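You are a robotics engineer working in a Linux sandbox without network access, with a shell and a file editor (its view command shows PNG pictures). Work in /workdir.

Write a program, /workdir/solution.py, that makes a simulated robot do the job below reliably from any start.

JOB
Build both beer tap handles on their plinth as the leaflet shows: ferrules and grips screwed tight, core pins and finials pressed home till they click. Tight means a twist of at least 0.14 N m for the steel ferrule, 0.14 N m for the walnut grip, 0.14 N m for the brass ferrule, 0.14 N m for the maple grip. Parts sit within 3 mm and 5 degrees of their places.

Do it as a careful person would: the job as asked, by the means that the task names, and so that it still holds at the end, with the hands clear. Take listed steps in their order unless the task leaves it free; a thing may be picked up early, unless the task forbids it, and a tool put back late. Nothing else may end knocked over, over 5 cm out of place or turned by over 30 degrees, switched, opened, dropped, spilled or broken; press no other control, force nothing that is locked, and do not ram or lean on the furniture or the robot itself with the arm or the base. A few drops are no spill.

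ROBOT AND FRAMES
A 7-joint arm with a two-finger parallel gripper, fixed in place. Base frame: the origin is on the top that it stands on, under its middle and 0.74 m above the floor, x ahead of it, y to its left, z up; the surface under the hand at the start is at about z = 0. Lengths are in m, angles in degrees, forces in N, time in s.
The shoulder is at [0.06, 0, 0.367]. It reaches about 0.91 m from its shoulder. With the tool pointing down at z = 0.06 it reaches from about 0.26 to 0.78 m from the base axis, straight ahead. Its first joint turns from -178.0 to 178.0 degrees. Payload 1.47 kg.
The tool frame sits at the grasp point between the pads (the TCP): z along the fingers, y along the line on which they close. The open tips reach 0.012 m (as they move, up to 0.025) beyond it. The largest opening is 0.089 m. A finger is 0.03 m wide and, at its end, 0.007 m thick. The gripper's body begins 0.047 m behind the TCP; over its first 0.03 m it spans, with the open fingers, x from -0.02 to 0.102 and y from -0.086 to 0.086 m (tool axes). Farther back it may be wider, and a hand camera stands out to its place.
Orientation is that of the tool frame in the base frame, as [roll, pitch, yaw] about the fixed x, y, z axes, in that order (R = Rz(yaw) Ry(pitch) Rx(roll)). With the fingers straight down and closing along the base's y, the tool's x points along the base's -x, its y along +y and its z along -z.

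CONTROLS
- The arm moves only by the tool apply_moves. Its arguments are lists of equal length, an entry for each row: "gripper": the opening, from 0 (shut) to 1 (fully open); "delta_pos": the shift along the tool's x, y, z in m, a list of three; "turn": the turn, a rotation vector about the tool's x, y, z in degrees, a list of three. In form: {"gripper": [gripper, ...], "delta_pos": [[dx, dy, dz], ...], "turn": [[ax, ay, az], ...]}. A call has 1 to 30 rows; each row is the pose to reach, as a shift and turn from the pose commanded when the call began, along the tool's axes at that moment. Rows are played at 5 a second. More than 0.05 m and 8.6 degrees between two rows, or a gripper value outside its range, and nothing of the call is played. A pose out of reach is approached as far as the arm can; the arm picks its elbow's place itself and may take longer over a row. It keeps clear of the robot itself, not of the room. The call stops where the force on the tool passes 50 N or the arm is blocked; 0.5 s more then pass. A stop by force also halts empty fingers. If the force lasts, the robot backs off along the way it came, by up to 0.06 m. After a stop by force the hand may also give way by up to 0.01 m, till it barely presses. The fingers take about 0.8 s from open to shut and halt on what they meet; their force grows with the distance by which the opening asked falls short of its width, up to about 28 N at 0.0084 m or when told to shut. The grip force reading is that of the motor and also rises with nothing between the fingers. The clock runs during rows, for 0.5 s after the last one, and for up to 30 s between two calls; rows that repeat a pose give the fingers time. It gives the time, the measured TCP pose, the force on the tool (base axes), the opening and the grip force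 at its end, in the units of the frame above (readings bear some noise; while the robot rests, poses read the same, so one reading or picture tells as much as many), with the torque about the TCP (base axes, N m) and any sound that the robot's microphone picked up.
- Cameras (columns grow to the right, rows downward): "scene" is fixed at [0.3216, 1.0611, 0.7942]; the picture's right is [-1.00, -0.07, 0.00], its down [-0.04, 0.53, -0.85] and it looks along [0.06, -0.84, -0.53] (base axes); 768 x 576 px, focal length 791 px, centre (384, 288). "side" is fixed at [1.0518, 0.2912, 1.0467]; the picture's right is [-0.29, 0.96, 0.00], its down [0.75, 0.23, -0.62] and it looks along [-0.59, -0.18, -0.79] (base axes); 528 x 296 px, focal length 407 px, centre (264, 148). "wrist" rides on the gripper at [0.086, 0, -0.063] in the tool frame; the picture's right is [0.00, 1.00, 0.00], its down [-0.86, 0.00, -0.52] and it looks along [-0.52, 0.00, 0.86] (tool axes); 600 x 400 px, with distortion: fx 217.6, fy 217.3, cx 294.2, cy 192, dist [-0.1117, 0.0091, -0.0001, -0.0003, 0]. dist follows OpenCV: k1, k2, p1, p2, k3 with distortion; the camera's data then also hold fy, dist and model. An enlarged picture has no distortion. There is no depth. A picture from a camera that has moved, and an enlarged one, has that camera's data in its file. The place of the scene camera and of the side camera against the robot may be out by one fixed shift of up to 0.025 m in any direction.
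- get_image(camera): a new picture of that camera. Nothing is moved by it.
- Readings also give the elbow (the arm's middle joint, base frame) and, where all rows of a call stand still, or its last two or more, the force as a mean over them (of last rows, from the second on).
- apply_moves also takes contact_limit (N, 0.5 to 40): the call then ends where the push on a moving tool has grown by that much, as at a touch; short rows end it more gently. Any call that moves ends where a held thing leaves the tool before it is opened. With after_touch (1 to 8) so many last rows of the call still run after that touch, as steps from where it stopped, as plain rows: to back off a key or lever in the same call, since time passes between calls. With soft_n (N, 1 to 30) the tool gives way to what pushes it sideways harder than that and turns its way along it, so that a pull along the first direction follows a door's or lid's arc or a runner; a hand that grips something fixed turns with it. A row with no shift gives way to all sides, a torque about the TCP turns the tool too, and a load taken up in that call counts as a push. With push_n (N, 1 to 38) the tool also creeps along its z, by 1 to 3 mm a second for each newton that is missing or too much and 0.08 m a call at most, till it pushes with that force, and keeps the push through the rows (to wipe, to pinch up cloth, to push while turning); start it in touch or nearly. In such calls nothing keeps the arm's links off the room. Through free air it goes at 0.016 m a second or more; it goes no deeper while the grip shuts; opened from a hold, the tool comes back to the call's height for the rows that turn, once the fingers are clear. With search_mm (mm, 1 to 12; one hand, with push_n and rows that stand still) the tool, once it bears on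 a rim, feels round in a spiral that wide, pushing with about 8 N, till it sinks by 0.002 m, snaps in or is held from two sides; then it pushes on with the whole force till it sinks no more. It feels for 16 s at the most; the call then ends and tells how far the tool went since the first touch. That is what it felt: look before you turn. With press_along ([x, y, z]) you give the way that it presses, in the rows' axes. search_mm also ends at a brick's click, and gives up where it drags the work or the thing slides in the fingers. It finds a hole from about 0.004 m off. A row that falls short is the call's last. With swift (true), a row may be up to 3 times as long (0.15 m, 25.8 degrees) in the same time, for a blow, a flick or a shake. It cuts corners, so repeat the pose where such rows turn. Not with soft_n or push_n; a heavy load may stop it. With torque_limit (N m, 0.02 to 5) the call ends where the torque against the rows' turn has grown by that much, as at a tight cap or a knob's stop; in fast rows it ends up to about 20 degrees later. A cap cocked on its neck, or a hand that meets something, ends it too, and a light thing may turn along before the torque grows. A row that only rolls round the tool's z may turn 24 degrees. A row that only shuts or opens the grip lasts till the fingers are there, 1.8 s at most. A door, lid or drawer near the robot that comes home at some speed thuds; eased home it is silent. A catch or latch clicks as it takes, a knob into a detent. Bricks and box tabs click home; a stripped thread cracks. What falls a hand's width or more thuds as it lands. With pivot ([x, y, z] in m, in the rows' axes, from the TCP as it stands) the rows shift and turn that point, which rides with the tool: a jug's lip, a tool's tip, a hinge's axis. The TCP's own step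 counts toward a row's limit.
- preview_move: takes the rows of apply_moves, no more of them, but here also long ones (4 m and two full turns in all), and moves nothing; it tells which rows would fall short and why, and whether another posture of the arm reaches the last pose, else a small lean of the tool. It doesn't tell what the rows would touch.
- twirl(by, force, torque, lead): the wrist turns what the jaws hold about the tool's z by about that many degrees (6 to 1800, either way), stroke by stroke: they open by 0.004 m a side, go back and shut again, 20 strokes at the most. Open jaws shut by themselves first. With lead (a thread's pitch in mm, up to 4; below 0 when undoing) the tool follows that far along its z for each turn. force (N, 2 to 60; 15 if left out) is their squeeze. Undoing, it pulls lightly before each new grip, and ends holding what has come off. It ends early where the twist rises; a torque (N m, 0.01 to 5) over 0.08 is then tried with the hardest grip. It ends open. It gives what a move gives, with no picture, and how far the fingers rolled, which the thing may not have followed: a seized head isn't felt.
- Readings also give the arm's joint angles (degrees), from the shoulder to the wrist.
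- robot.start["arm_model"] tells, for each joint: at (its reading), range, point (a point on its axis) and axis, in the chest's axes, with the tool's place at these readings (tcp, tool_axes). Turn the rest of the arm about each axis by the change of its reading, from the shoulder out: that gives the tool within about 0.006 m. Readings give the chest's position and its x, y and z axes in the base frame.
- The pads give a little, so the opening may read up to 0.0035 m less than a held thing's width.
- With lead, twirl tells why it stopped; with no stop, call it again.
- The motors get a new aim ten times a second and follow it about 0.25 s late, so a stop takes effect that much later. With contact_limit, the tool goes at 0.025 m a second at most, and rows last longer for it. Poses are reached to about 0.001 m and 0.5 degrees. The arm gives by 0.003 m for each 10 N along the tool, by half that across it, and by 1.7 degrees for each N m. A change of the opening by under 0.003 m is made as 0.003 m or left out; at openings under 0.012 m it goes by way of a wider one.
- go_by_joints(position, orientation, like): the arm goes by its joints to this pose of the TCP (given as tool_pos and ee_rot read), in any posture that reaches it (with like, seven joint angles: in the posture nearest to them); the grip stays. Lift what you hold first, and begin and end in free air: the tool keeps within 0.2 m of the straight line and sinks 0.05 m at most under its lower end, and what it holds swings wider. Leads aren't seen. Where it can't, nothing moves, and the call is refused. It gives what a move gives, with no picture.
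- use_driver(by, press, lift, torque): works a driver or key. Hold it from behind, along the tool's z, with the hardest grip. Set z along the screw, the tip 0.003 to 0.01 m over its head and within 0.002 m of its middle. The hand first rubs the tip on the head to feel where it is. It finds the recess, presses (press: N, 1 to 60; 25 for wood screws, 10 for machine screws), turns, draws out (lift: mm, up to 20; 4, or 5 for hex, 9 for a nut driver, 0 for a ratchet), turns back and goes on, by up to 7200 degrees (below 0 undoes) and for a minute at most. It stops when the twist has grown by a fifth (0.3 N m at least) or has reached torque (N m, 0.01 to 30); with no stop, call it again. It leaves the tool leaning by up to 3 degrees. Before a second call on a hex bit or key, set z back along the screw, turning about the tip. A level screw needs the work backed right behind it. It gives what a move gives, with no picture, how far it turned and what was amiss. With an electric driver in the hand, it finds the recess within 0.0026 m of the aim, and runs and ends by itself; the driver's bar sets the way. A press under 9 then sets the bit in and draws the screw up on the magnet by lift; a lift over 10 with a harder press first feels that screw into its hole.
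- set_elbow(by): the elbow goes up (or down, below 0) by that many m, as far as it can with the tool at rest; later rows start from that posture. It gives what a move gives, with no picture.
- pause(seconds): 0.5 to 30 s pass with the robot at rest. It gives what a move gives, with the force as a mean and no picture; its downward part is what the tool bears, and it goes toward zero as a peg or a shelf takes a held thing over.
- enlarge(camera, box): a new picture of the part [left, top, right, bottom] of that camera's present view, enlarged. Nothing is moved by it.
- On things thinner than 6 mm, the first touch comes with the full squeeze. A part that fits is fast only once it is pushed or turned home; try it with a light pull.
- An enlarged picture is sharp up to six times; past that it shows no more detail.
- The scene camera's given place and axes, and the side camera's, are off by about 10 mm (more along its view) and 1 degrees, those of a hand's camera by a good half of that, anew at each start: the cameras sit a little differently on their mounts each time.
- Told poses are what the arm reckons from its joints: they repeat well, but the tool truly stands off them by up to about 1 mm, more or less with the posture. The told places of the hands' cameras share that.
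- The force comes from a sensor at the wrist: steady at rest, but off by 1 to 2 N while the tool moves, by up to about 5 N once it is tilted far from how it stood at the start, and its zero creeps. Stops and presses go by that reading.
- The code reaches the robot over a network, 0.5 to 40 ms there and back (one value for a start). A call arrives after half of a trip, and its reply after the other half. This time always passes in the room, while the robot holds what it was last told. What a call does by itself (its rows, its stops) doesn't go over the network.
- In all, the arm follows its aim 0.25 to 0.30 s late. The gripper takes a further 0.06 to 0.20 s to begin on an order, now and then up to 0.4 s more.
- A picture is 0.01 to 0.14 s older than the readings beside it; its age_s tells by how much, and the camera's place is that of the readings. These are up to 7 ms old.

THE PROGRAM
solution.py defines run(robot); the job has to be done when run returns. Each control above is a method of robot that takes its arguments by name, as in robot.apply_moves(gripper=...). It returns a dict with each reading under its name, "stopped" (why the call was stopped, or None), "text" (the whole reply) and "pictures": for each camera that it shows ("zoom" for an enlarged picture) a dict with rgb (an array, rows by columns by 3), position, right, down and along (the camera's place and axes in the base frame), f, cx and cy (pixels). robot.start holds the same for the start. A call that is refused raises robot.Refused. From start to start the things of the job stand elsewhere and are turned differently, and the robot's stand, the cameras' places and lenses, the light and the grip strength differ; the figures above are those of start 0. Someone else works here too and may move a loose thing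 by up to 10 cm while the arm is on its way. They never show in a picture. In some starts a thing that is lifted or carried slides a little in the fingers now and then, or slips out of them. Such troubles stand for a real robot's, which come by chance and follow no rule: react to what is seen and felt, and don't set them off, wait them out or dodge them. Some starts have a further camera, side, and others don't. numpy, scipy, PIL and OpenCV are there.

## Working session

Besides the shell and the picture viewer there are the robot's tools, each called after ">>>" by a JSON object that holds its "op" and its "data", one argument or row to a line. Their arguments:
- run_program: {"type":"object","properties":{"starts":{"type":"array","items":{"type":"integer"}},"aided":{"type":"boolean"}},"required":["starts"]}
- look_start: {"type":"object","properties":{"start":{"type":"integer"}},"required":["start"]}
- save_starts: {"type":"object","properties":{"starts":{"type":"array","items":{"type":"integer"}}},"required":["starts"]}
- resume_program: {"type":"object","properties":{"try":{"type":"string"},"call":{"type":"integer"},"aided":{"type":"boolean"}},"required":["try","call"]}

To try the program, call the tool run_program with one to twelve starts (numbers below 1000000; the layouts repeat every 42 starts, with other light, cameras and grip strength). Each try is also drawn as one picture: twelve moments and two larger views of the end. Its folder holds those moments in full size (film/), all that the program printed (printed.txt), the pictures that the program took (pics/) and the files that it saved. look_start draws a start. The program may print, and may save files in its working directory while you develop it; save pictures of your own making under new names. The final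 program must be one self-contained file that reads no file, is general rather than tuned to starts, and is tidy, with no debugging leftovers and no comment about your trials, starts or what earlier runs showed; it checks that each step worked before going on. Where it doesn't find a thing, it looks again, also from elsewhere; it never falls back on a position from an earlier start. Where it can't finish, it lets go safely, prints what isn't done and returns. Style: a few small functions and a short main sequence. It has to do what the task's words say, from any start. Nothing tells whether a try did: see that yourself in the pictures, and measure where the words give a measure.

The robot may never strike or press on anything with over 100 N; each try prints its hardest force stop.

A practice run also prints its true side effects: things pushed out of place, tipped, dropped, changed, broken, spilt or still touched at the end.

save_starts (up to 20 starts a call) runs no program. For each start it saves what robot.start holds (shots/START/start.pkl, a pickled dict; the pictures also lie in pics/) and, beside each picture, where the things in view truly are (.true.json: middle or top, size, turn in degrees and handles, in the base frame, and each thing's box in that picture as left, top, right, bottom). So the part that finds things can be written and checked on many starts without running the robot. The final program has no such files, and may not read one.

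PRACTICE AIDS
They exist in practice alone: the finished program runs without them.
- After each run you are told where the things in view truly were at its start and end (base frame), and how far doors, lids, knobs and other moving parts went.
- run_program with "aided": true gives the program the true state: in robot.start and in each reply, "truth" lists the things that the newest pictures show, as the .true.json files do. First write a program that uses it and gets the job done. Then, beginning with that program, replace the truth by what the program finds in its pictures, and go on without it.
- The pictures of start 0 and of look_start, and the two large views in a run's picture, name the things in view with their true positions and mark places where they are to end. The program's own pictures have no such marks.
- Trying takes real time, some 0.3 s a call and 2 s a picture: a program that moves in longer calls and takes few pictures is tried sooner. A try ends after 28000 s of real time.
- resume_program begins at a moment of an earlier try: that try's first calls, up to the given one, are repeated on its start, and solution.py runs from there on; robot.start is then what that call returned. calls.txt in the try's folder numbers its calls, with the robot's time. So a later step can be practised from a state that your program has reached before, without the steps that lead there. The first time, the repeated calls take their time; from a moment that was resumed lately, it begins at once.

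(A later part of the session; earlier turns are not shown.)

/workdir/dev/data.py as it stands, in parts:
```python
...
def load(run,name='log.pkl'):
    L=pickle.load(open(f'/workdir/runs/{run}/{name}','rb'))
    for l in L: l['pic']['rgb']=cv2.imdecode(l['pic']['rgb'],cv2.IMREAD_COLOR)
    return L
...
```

```bash
cd /workdir && cat runs/012_start9/printed.txt | head -30; head -30 runs/016_start0/log.txt | cut -c1-250; grep -c . runs/016_start0/log.txt; grep "FIX\|CPU\|MEM" runs/016_start0/log.txt
```

```text
1 mv2  t 1.0 [0.4161, 0.0687, 0.4] [179.9, 0.1, 179.8] F [-0.3, -0.4, 0.2] Tz 0.0 q [85, -47, -52, 125, -35, 89, -135] w 0.0888 | 
2 preview_move {'stopped': None, 'would fall short': "row 14, 15, 16 (row 14: the arm would meet the robot's body; short by 0.007 m and 124.0 degrees; another posture of the arm reaches the last pose)", 'pictures': {}}
3 mv20  t 5.7 [0.4864, 0.0819, 0.4166] [-179.8, 0.1, 41.4] F [-0.1, 0.0, 0.1] Tz 0.01 q [64, -14, -48, 111, -10, 78, -22] w 0.0888 | 
4 mv6  t 7.5 [0.5024, 0.0861, 0.4198] [179.9, -0.1, 11.2] F [-0.1, 0.3, 0.1] Tz 0.0 q [60, -8, -46, 108, -6, 78, 5] w 0.0888 | mean force: [-0.19, -0.05, 0.1]
5 go_by_joints {'position': [0.5018523766624593, 0.08524363458778701, 0.42], 'orientation': [180, 0, 10.91953897964007], 'like': [10.91953897964007, 0, 0, 105, 0, 75, 0]} t 9.3 [0.5014, 0.0849, 0.4199] [-180.0, -0.1, 11.1] F [0.0, -0.1, 0.2] Tz 0.01 
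6 preview_move {'stopped': None, 'every row is in reach': '', 'pictures': {}}
7 mv13  t 12.6 [0.3827, -0.1794, 0.5009] [-179.9, -8.9, -29.5] F [0.0, 0.3, 0.0] Tz 0.0 q [-7, -28, -16, 116, -8, 82, 8] w 0.0888 | mean force: [-0.48, -0.19, 0.2]
8 enlarge plinth
9 enlarge plinth
11 mv8  t 18.8 [0.4096, -0.179, 0.364] [-180.0, 5.1, -26.8] F [-0.1, 0.1, 0.0] Tz 0.0 q [-6, -13, -19, 122, -4, 75, 3] w 0.0888 | mean force: [0.16, -0.07, -0.51]
12 enlarge plinth
14 mv14  t 22.4 [0.2982, 0.0991, 0.3579] [179.8, 1.1, 22.6] F [-0.2, 0.3, 0.1] Tz 0.02 q [18, -44, 4, 148, 2, 77, -3] w 0.0888 | mean force: [-0.52, 0.37, 0.09]
15 enlarge plinth
17 mv15  t 26.1 [0.1907, -0.221, 0.3586] [179.9, 0.9, -59.4] F [0.2, 0.1, -0.1] Tz 0.01 q [-24, -50, -26, 147, -20, 81, 22] w 0.0888 | mean force: [-0.68, -0.29, -0.02]
18 enlarge plinth
20 mv13  t 33.0 [0.3444, -0.0918, 0.1703] [179.9, 0.3, -127.9] F [0.0, -0.1, 0.1] Tz -0.01 q [-21, -15, 4, 163, 2, 33, 108] w 0.0888 | mean force: [0.46, 0.1, -0.16]
21 enlarge calib
23 mv18  t 37.3 [0.3449, -0.0924, 0.1697] [179.8, 0.2, -17.9] F [-0.2, 0.2, 0.0] Tz 0.02 q [-6, -15, -13, 162, -7, 33, 5] w 0.0888 | mean force: [-0.05, 0.06, 0.06]
24 enlarge calib
26 mv18  t 41.6 [0.3444, -0.0928, 0.1703] [179.9, 0.1, 92.0] F [-0.1, 0.1, 0.1] Tz 0.02 q [10, -18, -31, 162, -16, 34, -98] w 0.0888 | mean force: [-0.04, 0.0, 0.18]
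27 enlarge calib
29 mv17  t 46.1 [0.3857, 0.0585, 0.3668] [-179.8, -15.0, 10.0] F [-0.2, -0.1, 0.1] Tz 0.01 q [6, -42, 4, 150, 4, 57, -3] w 0.0888 | mean force: [-0.3, 0.32, 0.29]
30 enlarge survey
32 mv12  t 49.4 [0.3406, 0.3202, 0.3836] [179.7, -2.2, 48.7] F [0.0, 0.1, 0.1] Tz 0.01 q [23, -13, 23, 121, 5, 69, -4] w 0.0888 | mean force: [-0.36, 0.4, 0.18]
33 enlarge survey
35 mv9  t 51.9 [0.4926, 0.2363, 0.394] [-179.8, 4.7, 28.7] F [-0.2, 0.2, -0.2] Tz 0.03 q [14, 7, 15, 97, -2, 81, 1] w 0.0888 | mean force: [0.15, -0.19, 0.07]
36 enlarge survey
38 mv8  t 54.3 [0.5182, 0.1667, 0.3714] [179.7, -11.0, 20.1] F [-0.1, 0.2, 0.4] Tz 0.0 q [9, -6, 10, 120, 1, 56, -1] w 0.0888 | mean force: [0.2, 0.03, 0.26]
39 enlarge survey
41 mv12  t 57.4 [0.5655, -0.1049, 0.3756] [-179.7, -7.2, -11.6] F [-0.1, 0.2, 0.3] Tz -0.01 q [-6, 2, -5, 109, 1, 62, -1] w 0.0888 | mean force: [-0.06, -0.17, 0.39]
126
FIX stand [0. 0. 0.] 0.0 0.0
FIX plinth [ 0.3444 -0.0913  0.    ] -135.2 0.67
FIX steel rack [0.5055 0.0555 0.    ] -139.7 0.67
FIX brass rack [ 0.179  -0.2026  0.    ] -137.7 0.54
FIX leaflet [ 0.4031 -0.2548  0.005 ] -133.5 0.79
FIX leaflet foot [ 0.4031 -0.2548  0.    ] -133.5 0.0
MEM 257700
CPU 23.023263128
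```

```bash
cd /workdir && cat dev/g7.py dev/g13.py dev/g15.py dev/g10.py; python3 - <<'E'
import pickle
s=pickle.load(open('shots/0/start.pkl','rb'))
print([k for k in s]); 
for j in s['arm_model']['joints'] if 'joints' in s['arm_model'] else s['arm_model']: print(j)
E
cat runs/012_start9/calls.txt | tail -8 | cut -c1-300
```

```text
from lib import *
from multiprocessing import Pool
def one(run):
    S=state(run); L=pics(run); out=[]; job=FakeJob(S['things']); rng=np.random.default_rng(1)
    for n in PARTS:
        if 'pin' in n: continue
        V=mkviews(L,S['mount'],[tn(n)])
        if not V: continue
        t=S['truth'][tn(n)]; c=np.array(t['centre']); t0=time.time(); sh=PARTS[n].shape
        b=pose_from(job,n,V,c+rng.uniform(-.006,.006,3),.012); bt=angle(b.axis,Z); tt=t['tilt']
        if sh.two_faced: tt,bt=min(tt,180-tt),min(bt,180-bt)
        out.append([run,n,(b.place-c)*1000,bt,tt,b.score,time.time()-t0]); job.things[n]=b
    m=np.median([o[2] for o in out],0)
    for o in out: o[2]-=m
    for n,side in(('steel pin','steel rack'),('brass pin','brass rack')): job.things[n]=Thing(n,PIN,job.things[side].at(np.array([0,.098,.063])),np.eye(3))
    pickle.dump({n:(t.place,t.rotation) for n,t in job.things.items()},open(f'runs/{run}/scene.pkl','wb'))
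    return out
if __name__=='__main__':
    cv2.setNumThreads(1)
    R=sum(Pool(2).map(one,RUNS),[])
    for r in R:
        if abs(r[3]-r[4])>6 or norm(r[2])>2.5 or r[5]<.42: print(r[0][4:],r[1],r[2].round(1),round(r[3]),r[4],round(r[5],2))
    print('score',np.mean([r[5] for r in R]).round(3),'err',np.mean([norm(r[2]) for r in R]).round(2),'t',np.mean([r[6] for r in R]).round(2))
from lib import *
from multiprocessing import Pool
ORDER=['red collar','blue collar','hop cone','walnut grip','barrel','brass finial','brass ferrule','maple grip','black collar','white collar','steel finial','steel ferrule']
def one(run):
    S=state(run); L=pics(run); V=mkviews(L,S['mount'],['survey']); job=FakeJob(S['things']); t0=time.process_time(); out=[]
    sc=FakeJob(pickle.load(open(f'runs/{run}/scene.pkl','rb'))).things
    sv=Survey(job,V,job.things['plinth'].at(np.array([0,-.05,0])),(.52,.35)); job.grey=np.median(sv.tones[sv.blob>0],0)*[0,1,1]
    for n in('steel pin','brass pin'): job.things[n]=sc[n]
    for n in ORDER:
        sp=sv.spots(n); d=[norm((p-sc[n].place)[:2]) for p in sp]; k=next((i for i,x in enumerate(d) if x<.012),None)
        if k!=0 or d[k]>.007: out.append(f'{n}: rank {k}/{len(d)} d={min(d)*1000:.0f}'+('' if not k else ' after '+str([next((m for m in PARTS if norm((sc[m].place-p)[:2])<.02),'-') for p in sp[:k]])))
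        job.things[n]=sc[n]
    return f'{run} {time.process_time()-t0:.0f}s '+' | '.join(out)
if __name__=='__main__':
    cv2.setNumThreads(1)
    for o in Pool(2).imap(one,sys.argv[1:] or RUNS): print(o,flush=True)
from lib import *
from multiprocessing import Pool
G=[['steel ferrule','steel finial','white collar','black collar'],['brass ferrule','brass finial'],['maple grip']]
def one(run):
    S=state(run); L=pics(run); job=FakeJob(S['things']); out=[]; rng=np.random.default_rng(0)
    job.grey=np.median(np.concatenate([v.tones[::9,::9].reshape(-1,3) for v in mkviews(L,S['mount'],['survey'])[::2]]),0)*[0,1,1]
    for g in G:
        for n in g:
            V=mkviews(L,S['mount'],[n]); c=np.array(S['truth'][n]['centre'])
            if not V: continue
            for m in g:
                t=pose_from(job,m,V,c,.009,4); out.append((n,m,merit(job,t,V),t.evidence,run))
            for k in range(2):
                p=c+.04*level(rng.uniform(0,360)); m=g[k%len(g)]
                if min(norm((p-x['centre'])[:2]) for q,x in S['truth'].items() if 'rack' not in q)<.035 or not open_ground(job,p[None]*[1,1,0])[0]: continue
                t=pose_from(job,m,V,p,.012,4); out.append(('nothing',m,merit(job,t,V),t.evidence,run))
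    return out
if __name__=='__main__':
    cv2.setNumThreads(1)
    R=sum(Pool(2).map(one,RUNS),[])
    for g in G:
        for m in g:
            for n in g+['nothing']:
                a=np.array([r[2:4] for r in R if r[:2]==(n,m)])
                if len(a) and (n==m or a[:,0].max()>.15): print(f'{m:14} on {n:14}',np.sort(a[:,0]).round(2),'ev',a[:,1].min().round(),a[:,1].max().round())
from lib import *
cv2.setNumThreads(1)
D=[]
for run in RUNS:
  S=state(run); L=pics(run); job=FakeJob(S['things'])
  for n in ('steel ferrule','brass ferrule'):
    c=np.array(S['truth'][n]['centre']); V=mkviews(L,S['mount'],[n])
    t=pose_from(job,n,V,c,.006,3); D.append((t,V,S['truth'][n]['tilt']))
def mk(p): return turned((p[0],4),(p[0],1),(p[1],0),(p[2],0),(p[3],p[4]),(p[5],p[6]),(p[7],p[8]),(p[9],p[8]),(p[9],p[10]),(0,p[10]))
def cost(p,keep=False):
    sh=mk(p); s=0
    for t,V,tt in D:
        u=Thing(n,sh,t.place,t.rotation,t.freedom); fit([u],V,[1.5,1] if not keep else [2,2,1.5,1.5,1,1]); s+=u.score
        if keep: t.place,t.rotation,t.shape,t.score=u.place,u.rotation,sh,u.score
    return s/len(D)
p=np.array([5,6.1,12.6,13,2,13,16.7,10.8,24.2,3.7,37]); cost(p,True); best=cost(p); print(best)
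for step in (.5,.3,.2):
    for i in range(len(p)):
        for sg in (1,-1):
            while True:
                q=p.copy(); q[i]+=sg*step*(2 if i in(4,6) else 1); c=cost(q)
                if c>best+.001: p,best=q,c
                else: break
    cost(p,True); best=cost(p); print(p.round(1),best)
print([(round(angle(t.axis,Z)),tt,round(float(t.score),2)) for t,V,tt in D])
D.sort(key=lambda d:d[0].score)
mont([draw(v,[t],s=3,crop=.026) for t,V,_ in D[:4]+D[-2:] for v in V],4,'v/a.png',.75)
['stopped', 'text', 'clock', 'tool_pos', 'ee_rot', 'force', 'ft_torque', 'grip_width', 'grasp_force', 'joint angles', 'elbow', 'chest position', 'chest axes', 'pictures', 'arm_model']
at
range
point
axis
slides
tcp
tool_axes
173 459.1 s apply_moves
174 459.1 s enlarge
175 461.4 s apply_moves
176 461.4 s enlarge
177 462.6 s apply_moves
178 463.7 s apply_moves
179 464.7 s apply_moves
180 464.7 s enlarge
```

```bash
cd /workdir && python3 - <<'E'
import pickle
s=pickle.load(open('shots/0/start.pkl','rb'))
for k,v in s['arm_model'].items(): print(k,v)
print(s['text'])
E
cat runs/010_start9/log.txt | cut -c1-200 | head -40; cat shots/0/pics/000_scene.true.json | python3 -c "
import json,sys
d=json.load(sys.stdin); print(d.keys()); print(d['things'][0]); print([t['name'] for t in d['things']])"
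```

```text
at [85.69, -48.71, -59.27, 134.16, -41.03, 79.37, -133.03]
range [[-175.0, 175.0], [-116.0, 118.0], [-175.0, 175.0], [-3.0, 181.0], [-175.0, 175.0], [-95.0, 178.0], [-175.0, 175.0]]
point [[0.06, 0.0, 0.0], [0.06, 0.0, 0.0], [0.0434, -0.2195, 0.1934], [0.0898, -0.2053, 0.2135], [0.3646, 0.0132, 0.2079], [0.3646, 0.0132, 0.2079], [0.4166, 0.0687, 0.1109]]
axis [[0.0, 0.0, 1.0], [-0.9972, 0.0752, 0.0], [-0.0565, -0.7493, 0.6599], [-0.4669, 0.604, 0.6459], [0.6725, 0.7168, -0.1842], [-0.7291, 0.6844, 0.0008], [-0.0004, 0.0008, -1.0]]
slides [False, False, False, False, False, False, False]
tcp [0.4165, 0.0688, -0.0389]
tool_axes [[-1.0, 0.0027, 0.0004], [0.0027, 1.0, 0.0008], [-0.0004, 0.0008, -1.0]]
clock: 0.0
tool_pos: [0.4168, 0.0687, 0.328]
ee_rot: [180.0, 0.0, 179.8]
force: [0.0, 0.0, 0.0]
ft_torque: [0.0, 0.0, 0.0]
grip_width: 0.0888
grasp_force: 0.0
joint angles: [85.7, -48.7, -59.3, 134.2, -41.0, 79.4, -133.0]
elbow: [0.0901, -0.2051, 0.5811]
chest position: [0.0001, -0.0001, 0.367]
chest axes: [[1.0, -0.0002, 0.0], [0.0002, 1.0, 0.0], [0.0, 0.0, 1.0]]
1 apply_moves {} t 150.7 [0.4171, -0.0176, 0.0555] [-179.3, 0.4, 58.1] F [-0.5, -0.1, 0.2] T [0.0, -0.06, 0.0] q [35, 48, -52, 125, -118, -41, 61] w 0.0252 28.1 | mean force: [-0.21, 0.07, 0.14]
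2 pause {'seconds': 1} t 152.2 [0.4171, -0.0176, 0.0555] [-179.4, 0.4, 58.0] F [-0.5, 0.0, 0.3] T [0.01, -0.06, -0.02] q [35, 48, -52, 125, -118, -41, 61] w 0.0252 27.2 | mean force: [-0.36, 0.14, 0.2
TRUTH [(-167.0, [0.024, 0.061])]
3 apply_moves {} t 153.4 [0.4171, -0.0175, 0.0555] [-179.4, 0.4, 57.4] F [-0.3, 0.5, 0.2] T [-0.07, -0.06, 0.25] q [35, 48, -52, 125, -118, -41, 61] w 0.0252 27.7 | mean force: [-0.38, 0.1, 0.19]
TRUTH [(-168.0, [0.024, 0.061])]
4 apply_moves {} t 154.6 [0.4171, -0.0175, 0.0555] [-179.5, 0.3, 56.3] F [-0.3, 0.0, 0.1] T [0.01, -0.05, 0.18] q [35, 48, -52, 125, -117, -41, 62] w 0.0252 28.1 | mean force: [-0.32, -0.01, 0.14]
5 apply_moves {} t 155.7 [0.4171, -0.0175, 0.0555] [-179.5, 0.3, 55.6] F [-0.4, -0.2, 0.0] T [0.0, -0.05, 0.23] q [35, 48, -52, 125, -117, -41, 62] w 0.0252 27.4 | mean force: [-0.44, -0.18, 0.17]
6 apply_moves {} t 156.9 [0.4172, -0.0174, 0.0555] [-179.4, 0.4, 54.5] F [-0.6, -0.4, 0.0] T [0.03, -0.12, 0.28] q [35, 48, -52, 125, -117, -41, 64] w 0.0252 28.3 | mean force: [-0.57, -0.33, 0.33]
TRUTH [(-169.0, [0.024, 0.061])]
7 apply_moves {} t 158.1 [0.4175, -0.0168, 0.0556] [-179.5, 0.3, 49.8] F [1.1, 0.7, 0.4] T [0.03, -0.07, 0.34] q [36, 49, -53, 125, -116, -42, 68] w 0.0255 28.0 | mean force: [0.71, 0.6, 0.18]
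8 apply_moves {} t 159.2 [0.4172, -0.018, 0.0557] [-179.2, 0.5, 44.4] F [-2.2, -0.5, 0.0] T [-0.05, -0.14, 0.19] q [37, 50, -54, 125, -115, -43, 72] w 0.0258 27.9 | mean force: [-1.63, 0.1, 0.25]
9 apply_moves {} t 160.4 [0.4176, -0.0176, 0.0557] [-179.3, 0.4, 39.4] F [0.7, 0.8, 0.1] T [-0.02, -0.09, 0.22] q [37, 50, -55, 125, -114, -43, 76] w 0.0258 28.1 | mean force: [0.23, 0.52, 0.14]
TRUTH [(-169.0, [0.024, 0.061])]
10 apply_moves {} t 161.6 [0.4176, -0.0175, 0.0557] [-179.7, 0.7, 34.6] F [-0.5, 0.4, 0.4] T [-0.06, -0.08, 0.16] q [38, 51, -56, 125, -113, -44, 81] w 0.0255 27.9 | mean force: [-0.14, 0.47, 0.35]
11 apply_moves {} t 162.8 [0.4178, -0.0172, 0.0556] [-179.8, 0.7, 29.2] F [0.8, 0.4, 0.2] T [0.01, -0.03, 0.06] q [39, 51, -56, 126, -112, -45, 86] w 0.0255 27.5 | mean force: [0.26, 0.35, 0.13]
12 apply_moves {} t 163.9 [0.417, -0.0176, 0.0558] [-179.8, 1.0, 24.5] F [0.4, -0.3, 0.5] T [-0.06, -0.07, 0.32] q [40, 52, -57, 126, -112, -45, 90] w 0.0252 27.7 | mean force: [0.54, -0.6, 0.39]
TRUTH [(-169.0, [0.024, 0.061])]
13 apply_moves {} t 165.1 [0.4169, -0.0176, 0.0558] [-179.8, 0.9, 19.5] F [-1.2, -0.9, 0.3] T [-0.05, -0.06, 0.36] q [40, 53, -58, 126, -111, -46, 95] w 0.0255 27.4 | mean force: [-0.97, -0.91, 0.49]
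14 apply_moves {} t 166.3 [0.4174, -0.0175, 0.0558] [-179.8, 0.9, 14.3] F [0.0, -0.4, 0.2] T [-0.01, -0.03, 0.29] q [40, 53, -58, 126, -110, -47, 100] w 0.0258 27.4 | mean force: [0.0, -0.44, 0.26]
15 apply_moves {} t 167.5 [0.4173, -0.0176, 0.0558] [-179.9, 0.8, 9.2] F [2.2, -1.0, 0.1] T [-0.01, -0.05, 0.19] q [41, 54, -59, 126, -110, -47, 104] w 0.0258 27.8 | mean force: [1.4, -0.59, 0.15]
TRUTH [(-169.0, [0.024, 0.061])]
16 apply_moves {} t 168.7 [0.4174, -0.0177, 0.0558] [-179.9, 0.8, 4.5] F [0.7, -0.7, 0.4] T [0.03, -0.02, 0.13] q [41, 54, -60, 126, -109, -48, 108] w 0.0255 27.9 | mean force: [0.47, -0.78, 0.33]
TRUTH [(-169.0, [0.024, 0.061])]
17 apply_moves {} t 169.9 [0.4174, -0.0177, 0.0558] [-179.9, 0.8, 5.1] F [-0.1, -0.2, 0.5] T [0.06, -0.08, -0.25] q [41, 54, -60, 126, -109, -48, 108] w 0.0255 27.8 | mean force: [0.24, 0.14, 0.35]
18 apply_moves {} t 171.0 [0.4174, -0.0176, 0.0558] [-179.9, 0.8, 6.6] F [0.0, 0.1, 0.3] T [0.03, -0.04, -0.25] q [41, 54, -59, 126, -109, -48, 106] w 0.0255 27.7 | mean force: [0.22, 0.18, 0.32]
19 apply_moves {} t 172.2 [0.4174, -0.0176, 0.0558] [-179.9, 0.8, 8.2] F [0.4, 0.3, 0.3] T [0.01, 0.01, -0.24] q [41, 54, -59, 126, -110, -47, 105] w 0.0255 27.8 | mean force: [0.22, 0.38, 0.1]
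20 apply_moves {} t 173.3 [0.4174, -0.0176, 0.0558] [-179.9, 0.8, 9.5] F [0.2, 0.5, 0.5] T [-0.02, 0.0, -0.23] q [41, 54, -59, 126, -110, -47, 104] w 0.0255 27.8 | mean force: [0.12, 0.38, 0.25]
21 apply_moves {} t 174.5 [0.4174, -0.0176, 0.0558] [-179.9, 0.8, 11.1] F [-0.1, 0.6, 0.4] T [-0.05, -0.03, -0.23] q [41, 54, -59, 126, -110, -47, 102] w 0.0255 27.4 | mean force: [0.12, 0.53, 0.43]
22 apply_moves {} t 175.7 [0.4173, -0.0176, 0.0559] [-179.9, 0.8, 12.7] F [-0.2, 0.1, 0.3] T [0.01, -0.03, -0.22] q [40, 53, -58, 126, -110, -47, 101] w 0.0255 27.7 | mean force: [-0.06, 0.24, 0.48]
23 apply_moves {} t 176.8 [0.4173, -0.0175, 0.0559] [-179.9, 0.8, 14.1] F [-0.2, 0.1, 0.4] T [0.01, -0.02, -0.21] q [40, 53, -58, 126, -110, -46, 100] w 0.0255 27.4 | mean force: [-0.12, 0.11, 0.41]
24 apply_moves {} t 178.0 [0.4173, -0.0175, 0.0559] [-179.9, 0.8, 15.8] F [-0.3, 0.2, 0.3] T [-0.01, -0.05, -0.18] q [40, 53, -58, 126, -111, -46, 98] w 0.0255 27.6 | mean force: [-0.02, 0.13, 0.42]
25 apply_moves {} t 179.2 [0.4173, -0.0175, 0.0559] [-179.9, 0.8, 17.0] F [-0.1, 0.0, 0.3] T [0.0, -0.03, -0.17] q [40, 53, -58, 126, -111, -46, 97] w 0.0255 27.9 | mean force: [-0.08, 0.06, 0.49]
26 apply_moves {} t 180.3 [0.4173, -0.0175, 0.0559] [-179.9, 0.8, 18.8] F [0.0, 0.3, 0.3] T [-0.03, -0.03, -0.15] q [40, 53, -58, 126, -111, -46, 96] w 0.0255 27.8 | mean force: [0.13, 0.1, 0.44]
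27 apply_moves {} t 181.5 [0.4173, -0.0175, 0.0559] [-179.9, 0.8, 20.0] F [0.2, 0.1, 0.2] T [0.01, 0.0, -0.15] q [40, 52, -58, 126, -111, -46, 94] w 0.0255 28.3 | mean force: [0.15, 0.27, 0.28]
28 apply_moves {} t 182.7 [0.4173, -0.0174, 0.0559] [-179.9, 0.8, 21.6] F [-0.2, 0.6, 0.5] T [-0.05, -0.05, -0.12] q [40, 52, -57, 126, -112, -45, 93] w 0.0255 27.2 | mean force: [0.12, 0.36, 0.3]
TRUTH [(-152.0, [0.024, 0.061])]
dict_keys(['time_s', 'things'])
{'name': 'red collar', 'centre': [0.396, 0.242, 0.006], 'size': [0.036, 0.036, 0.012], 'yaw': 134.0, 'tilt': 0, 'foot_top_z': [0.0, 0.012], 'box': [359, 454, 385, 477]}
['red collar', 'white collar', 'wooden barrel', 'black collar', 'blue collar', 'wooden hop cone', 'steel ferrule', 'walnut grip', 'steel core pin', 'steel finial', 'brass ferrule', 'maple grip', 'brass core pin', 'brass finial', 'barrel handle rack']
```

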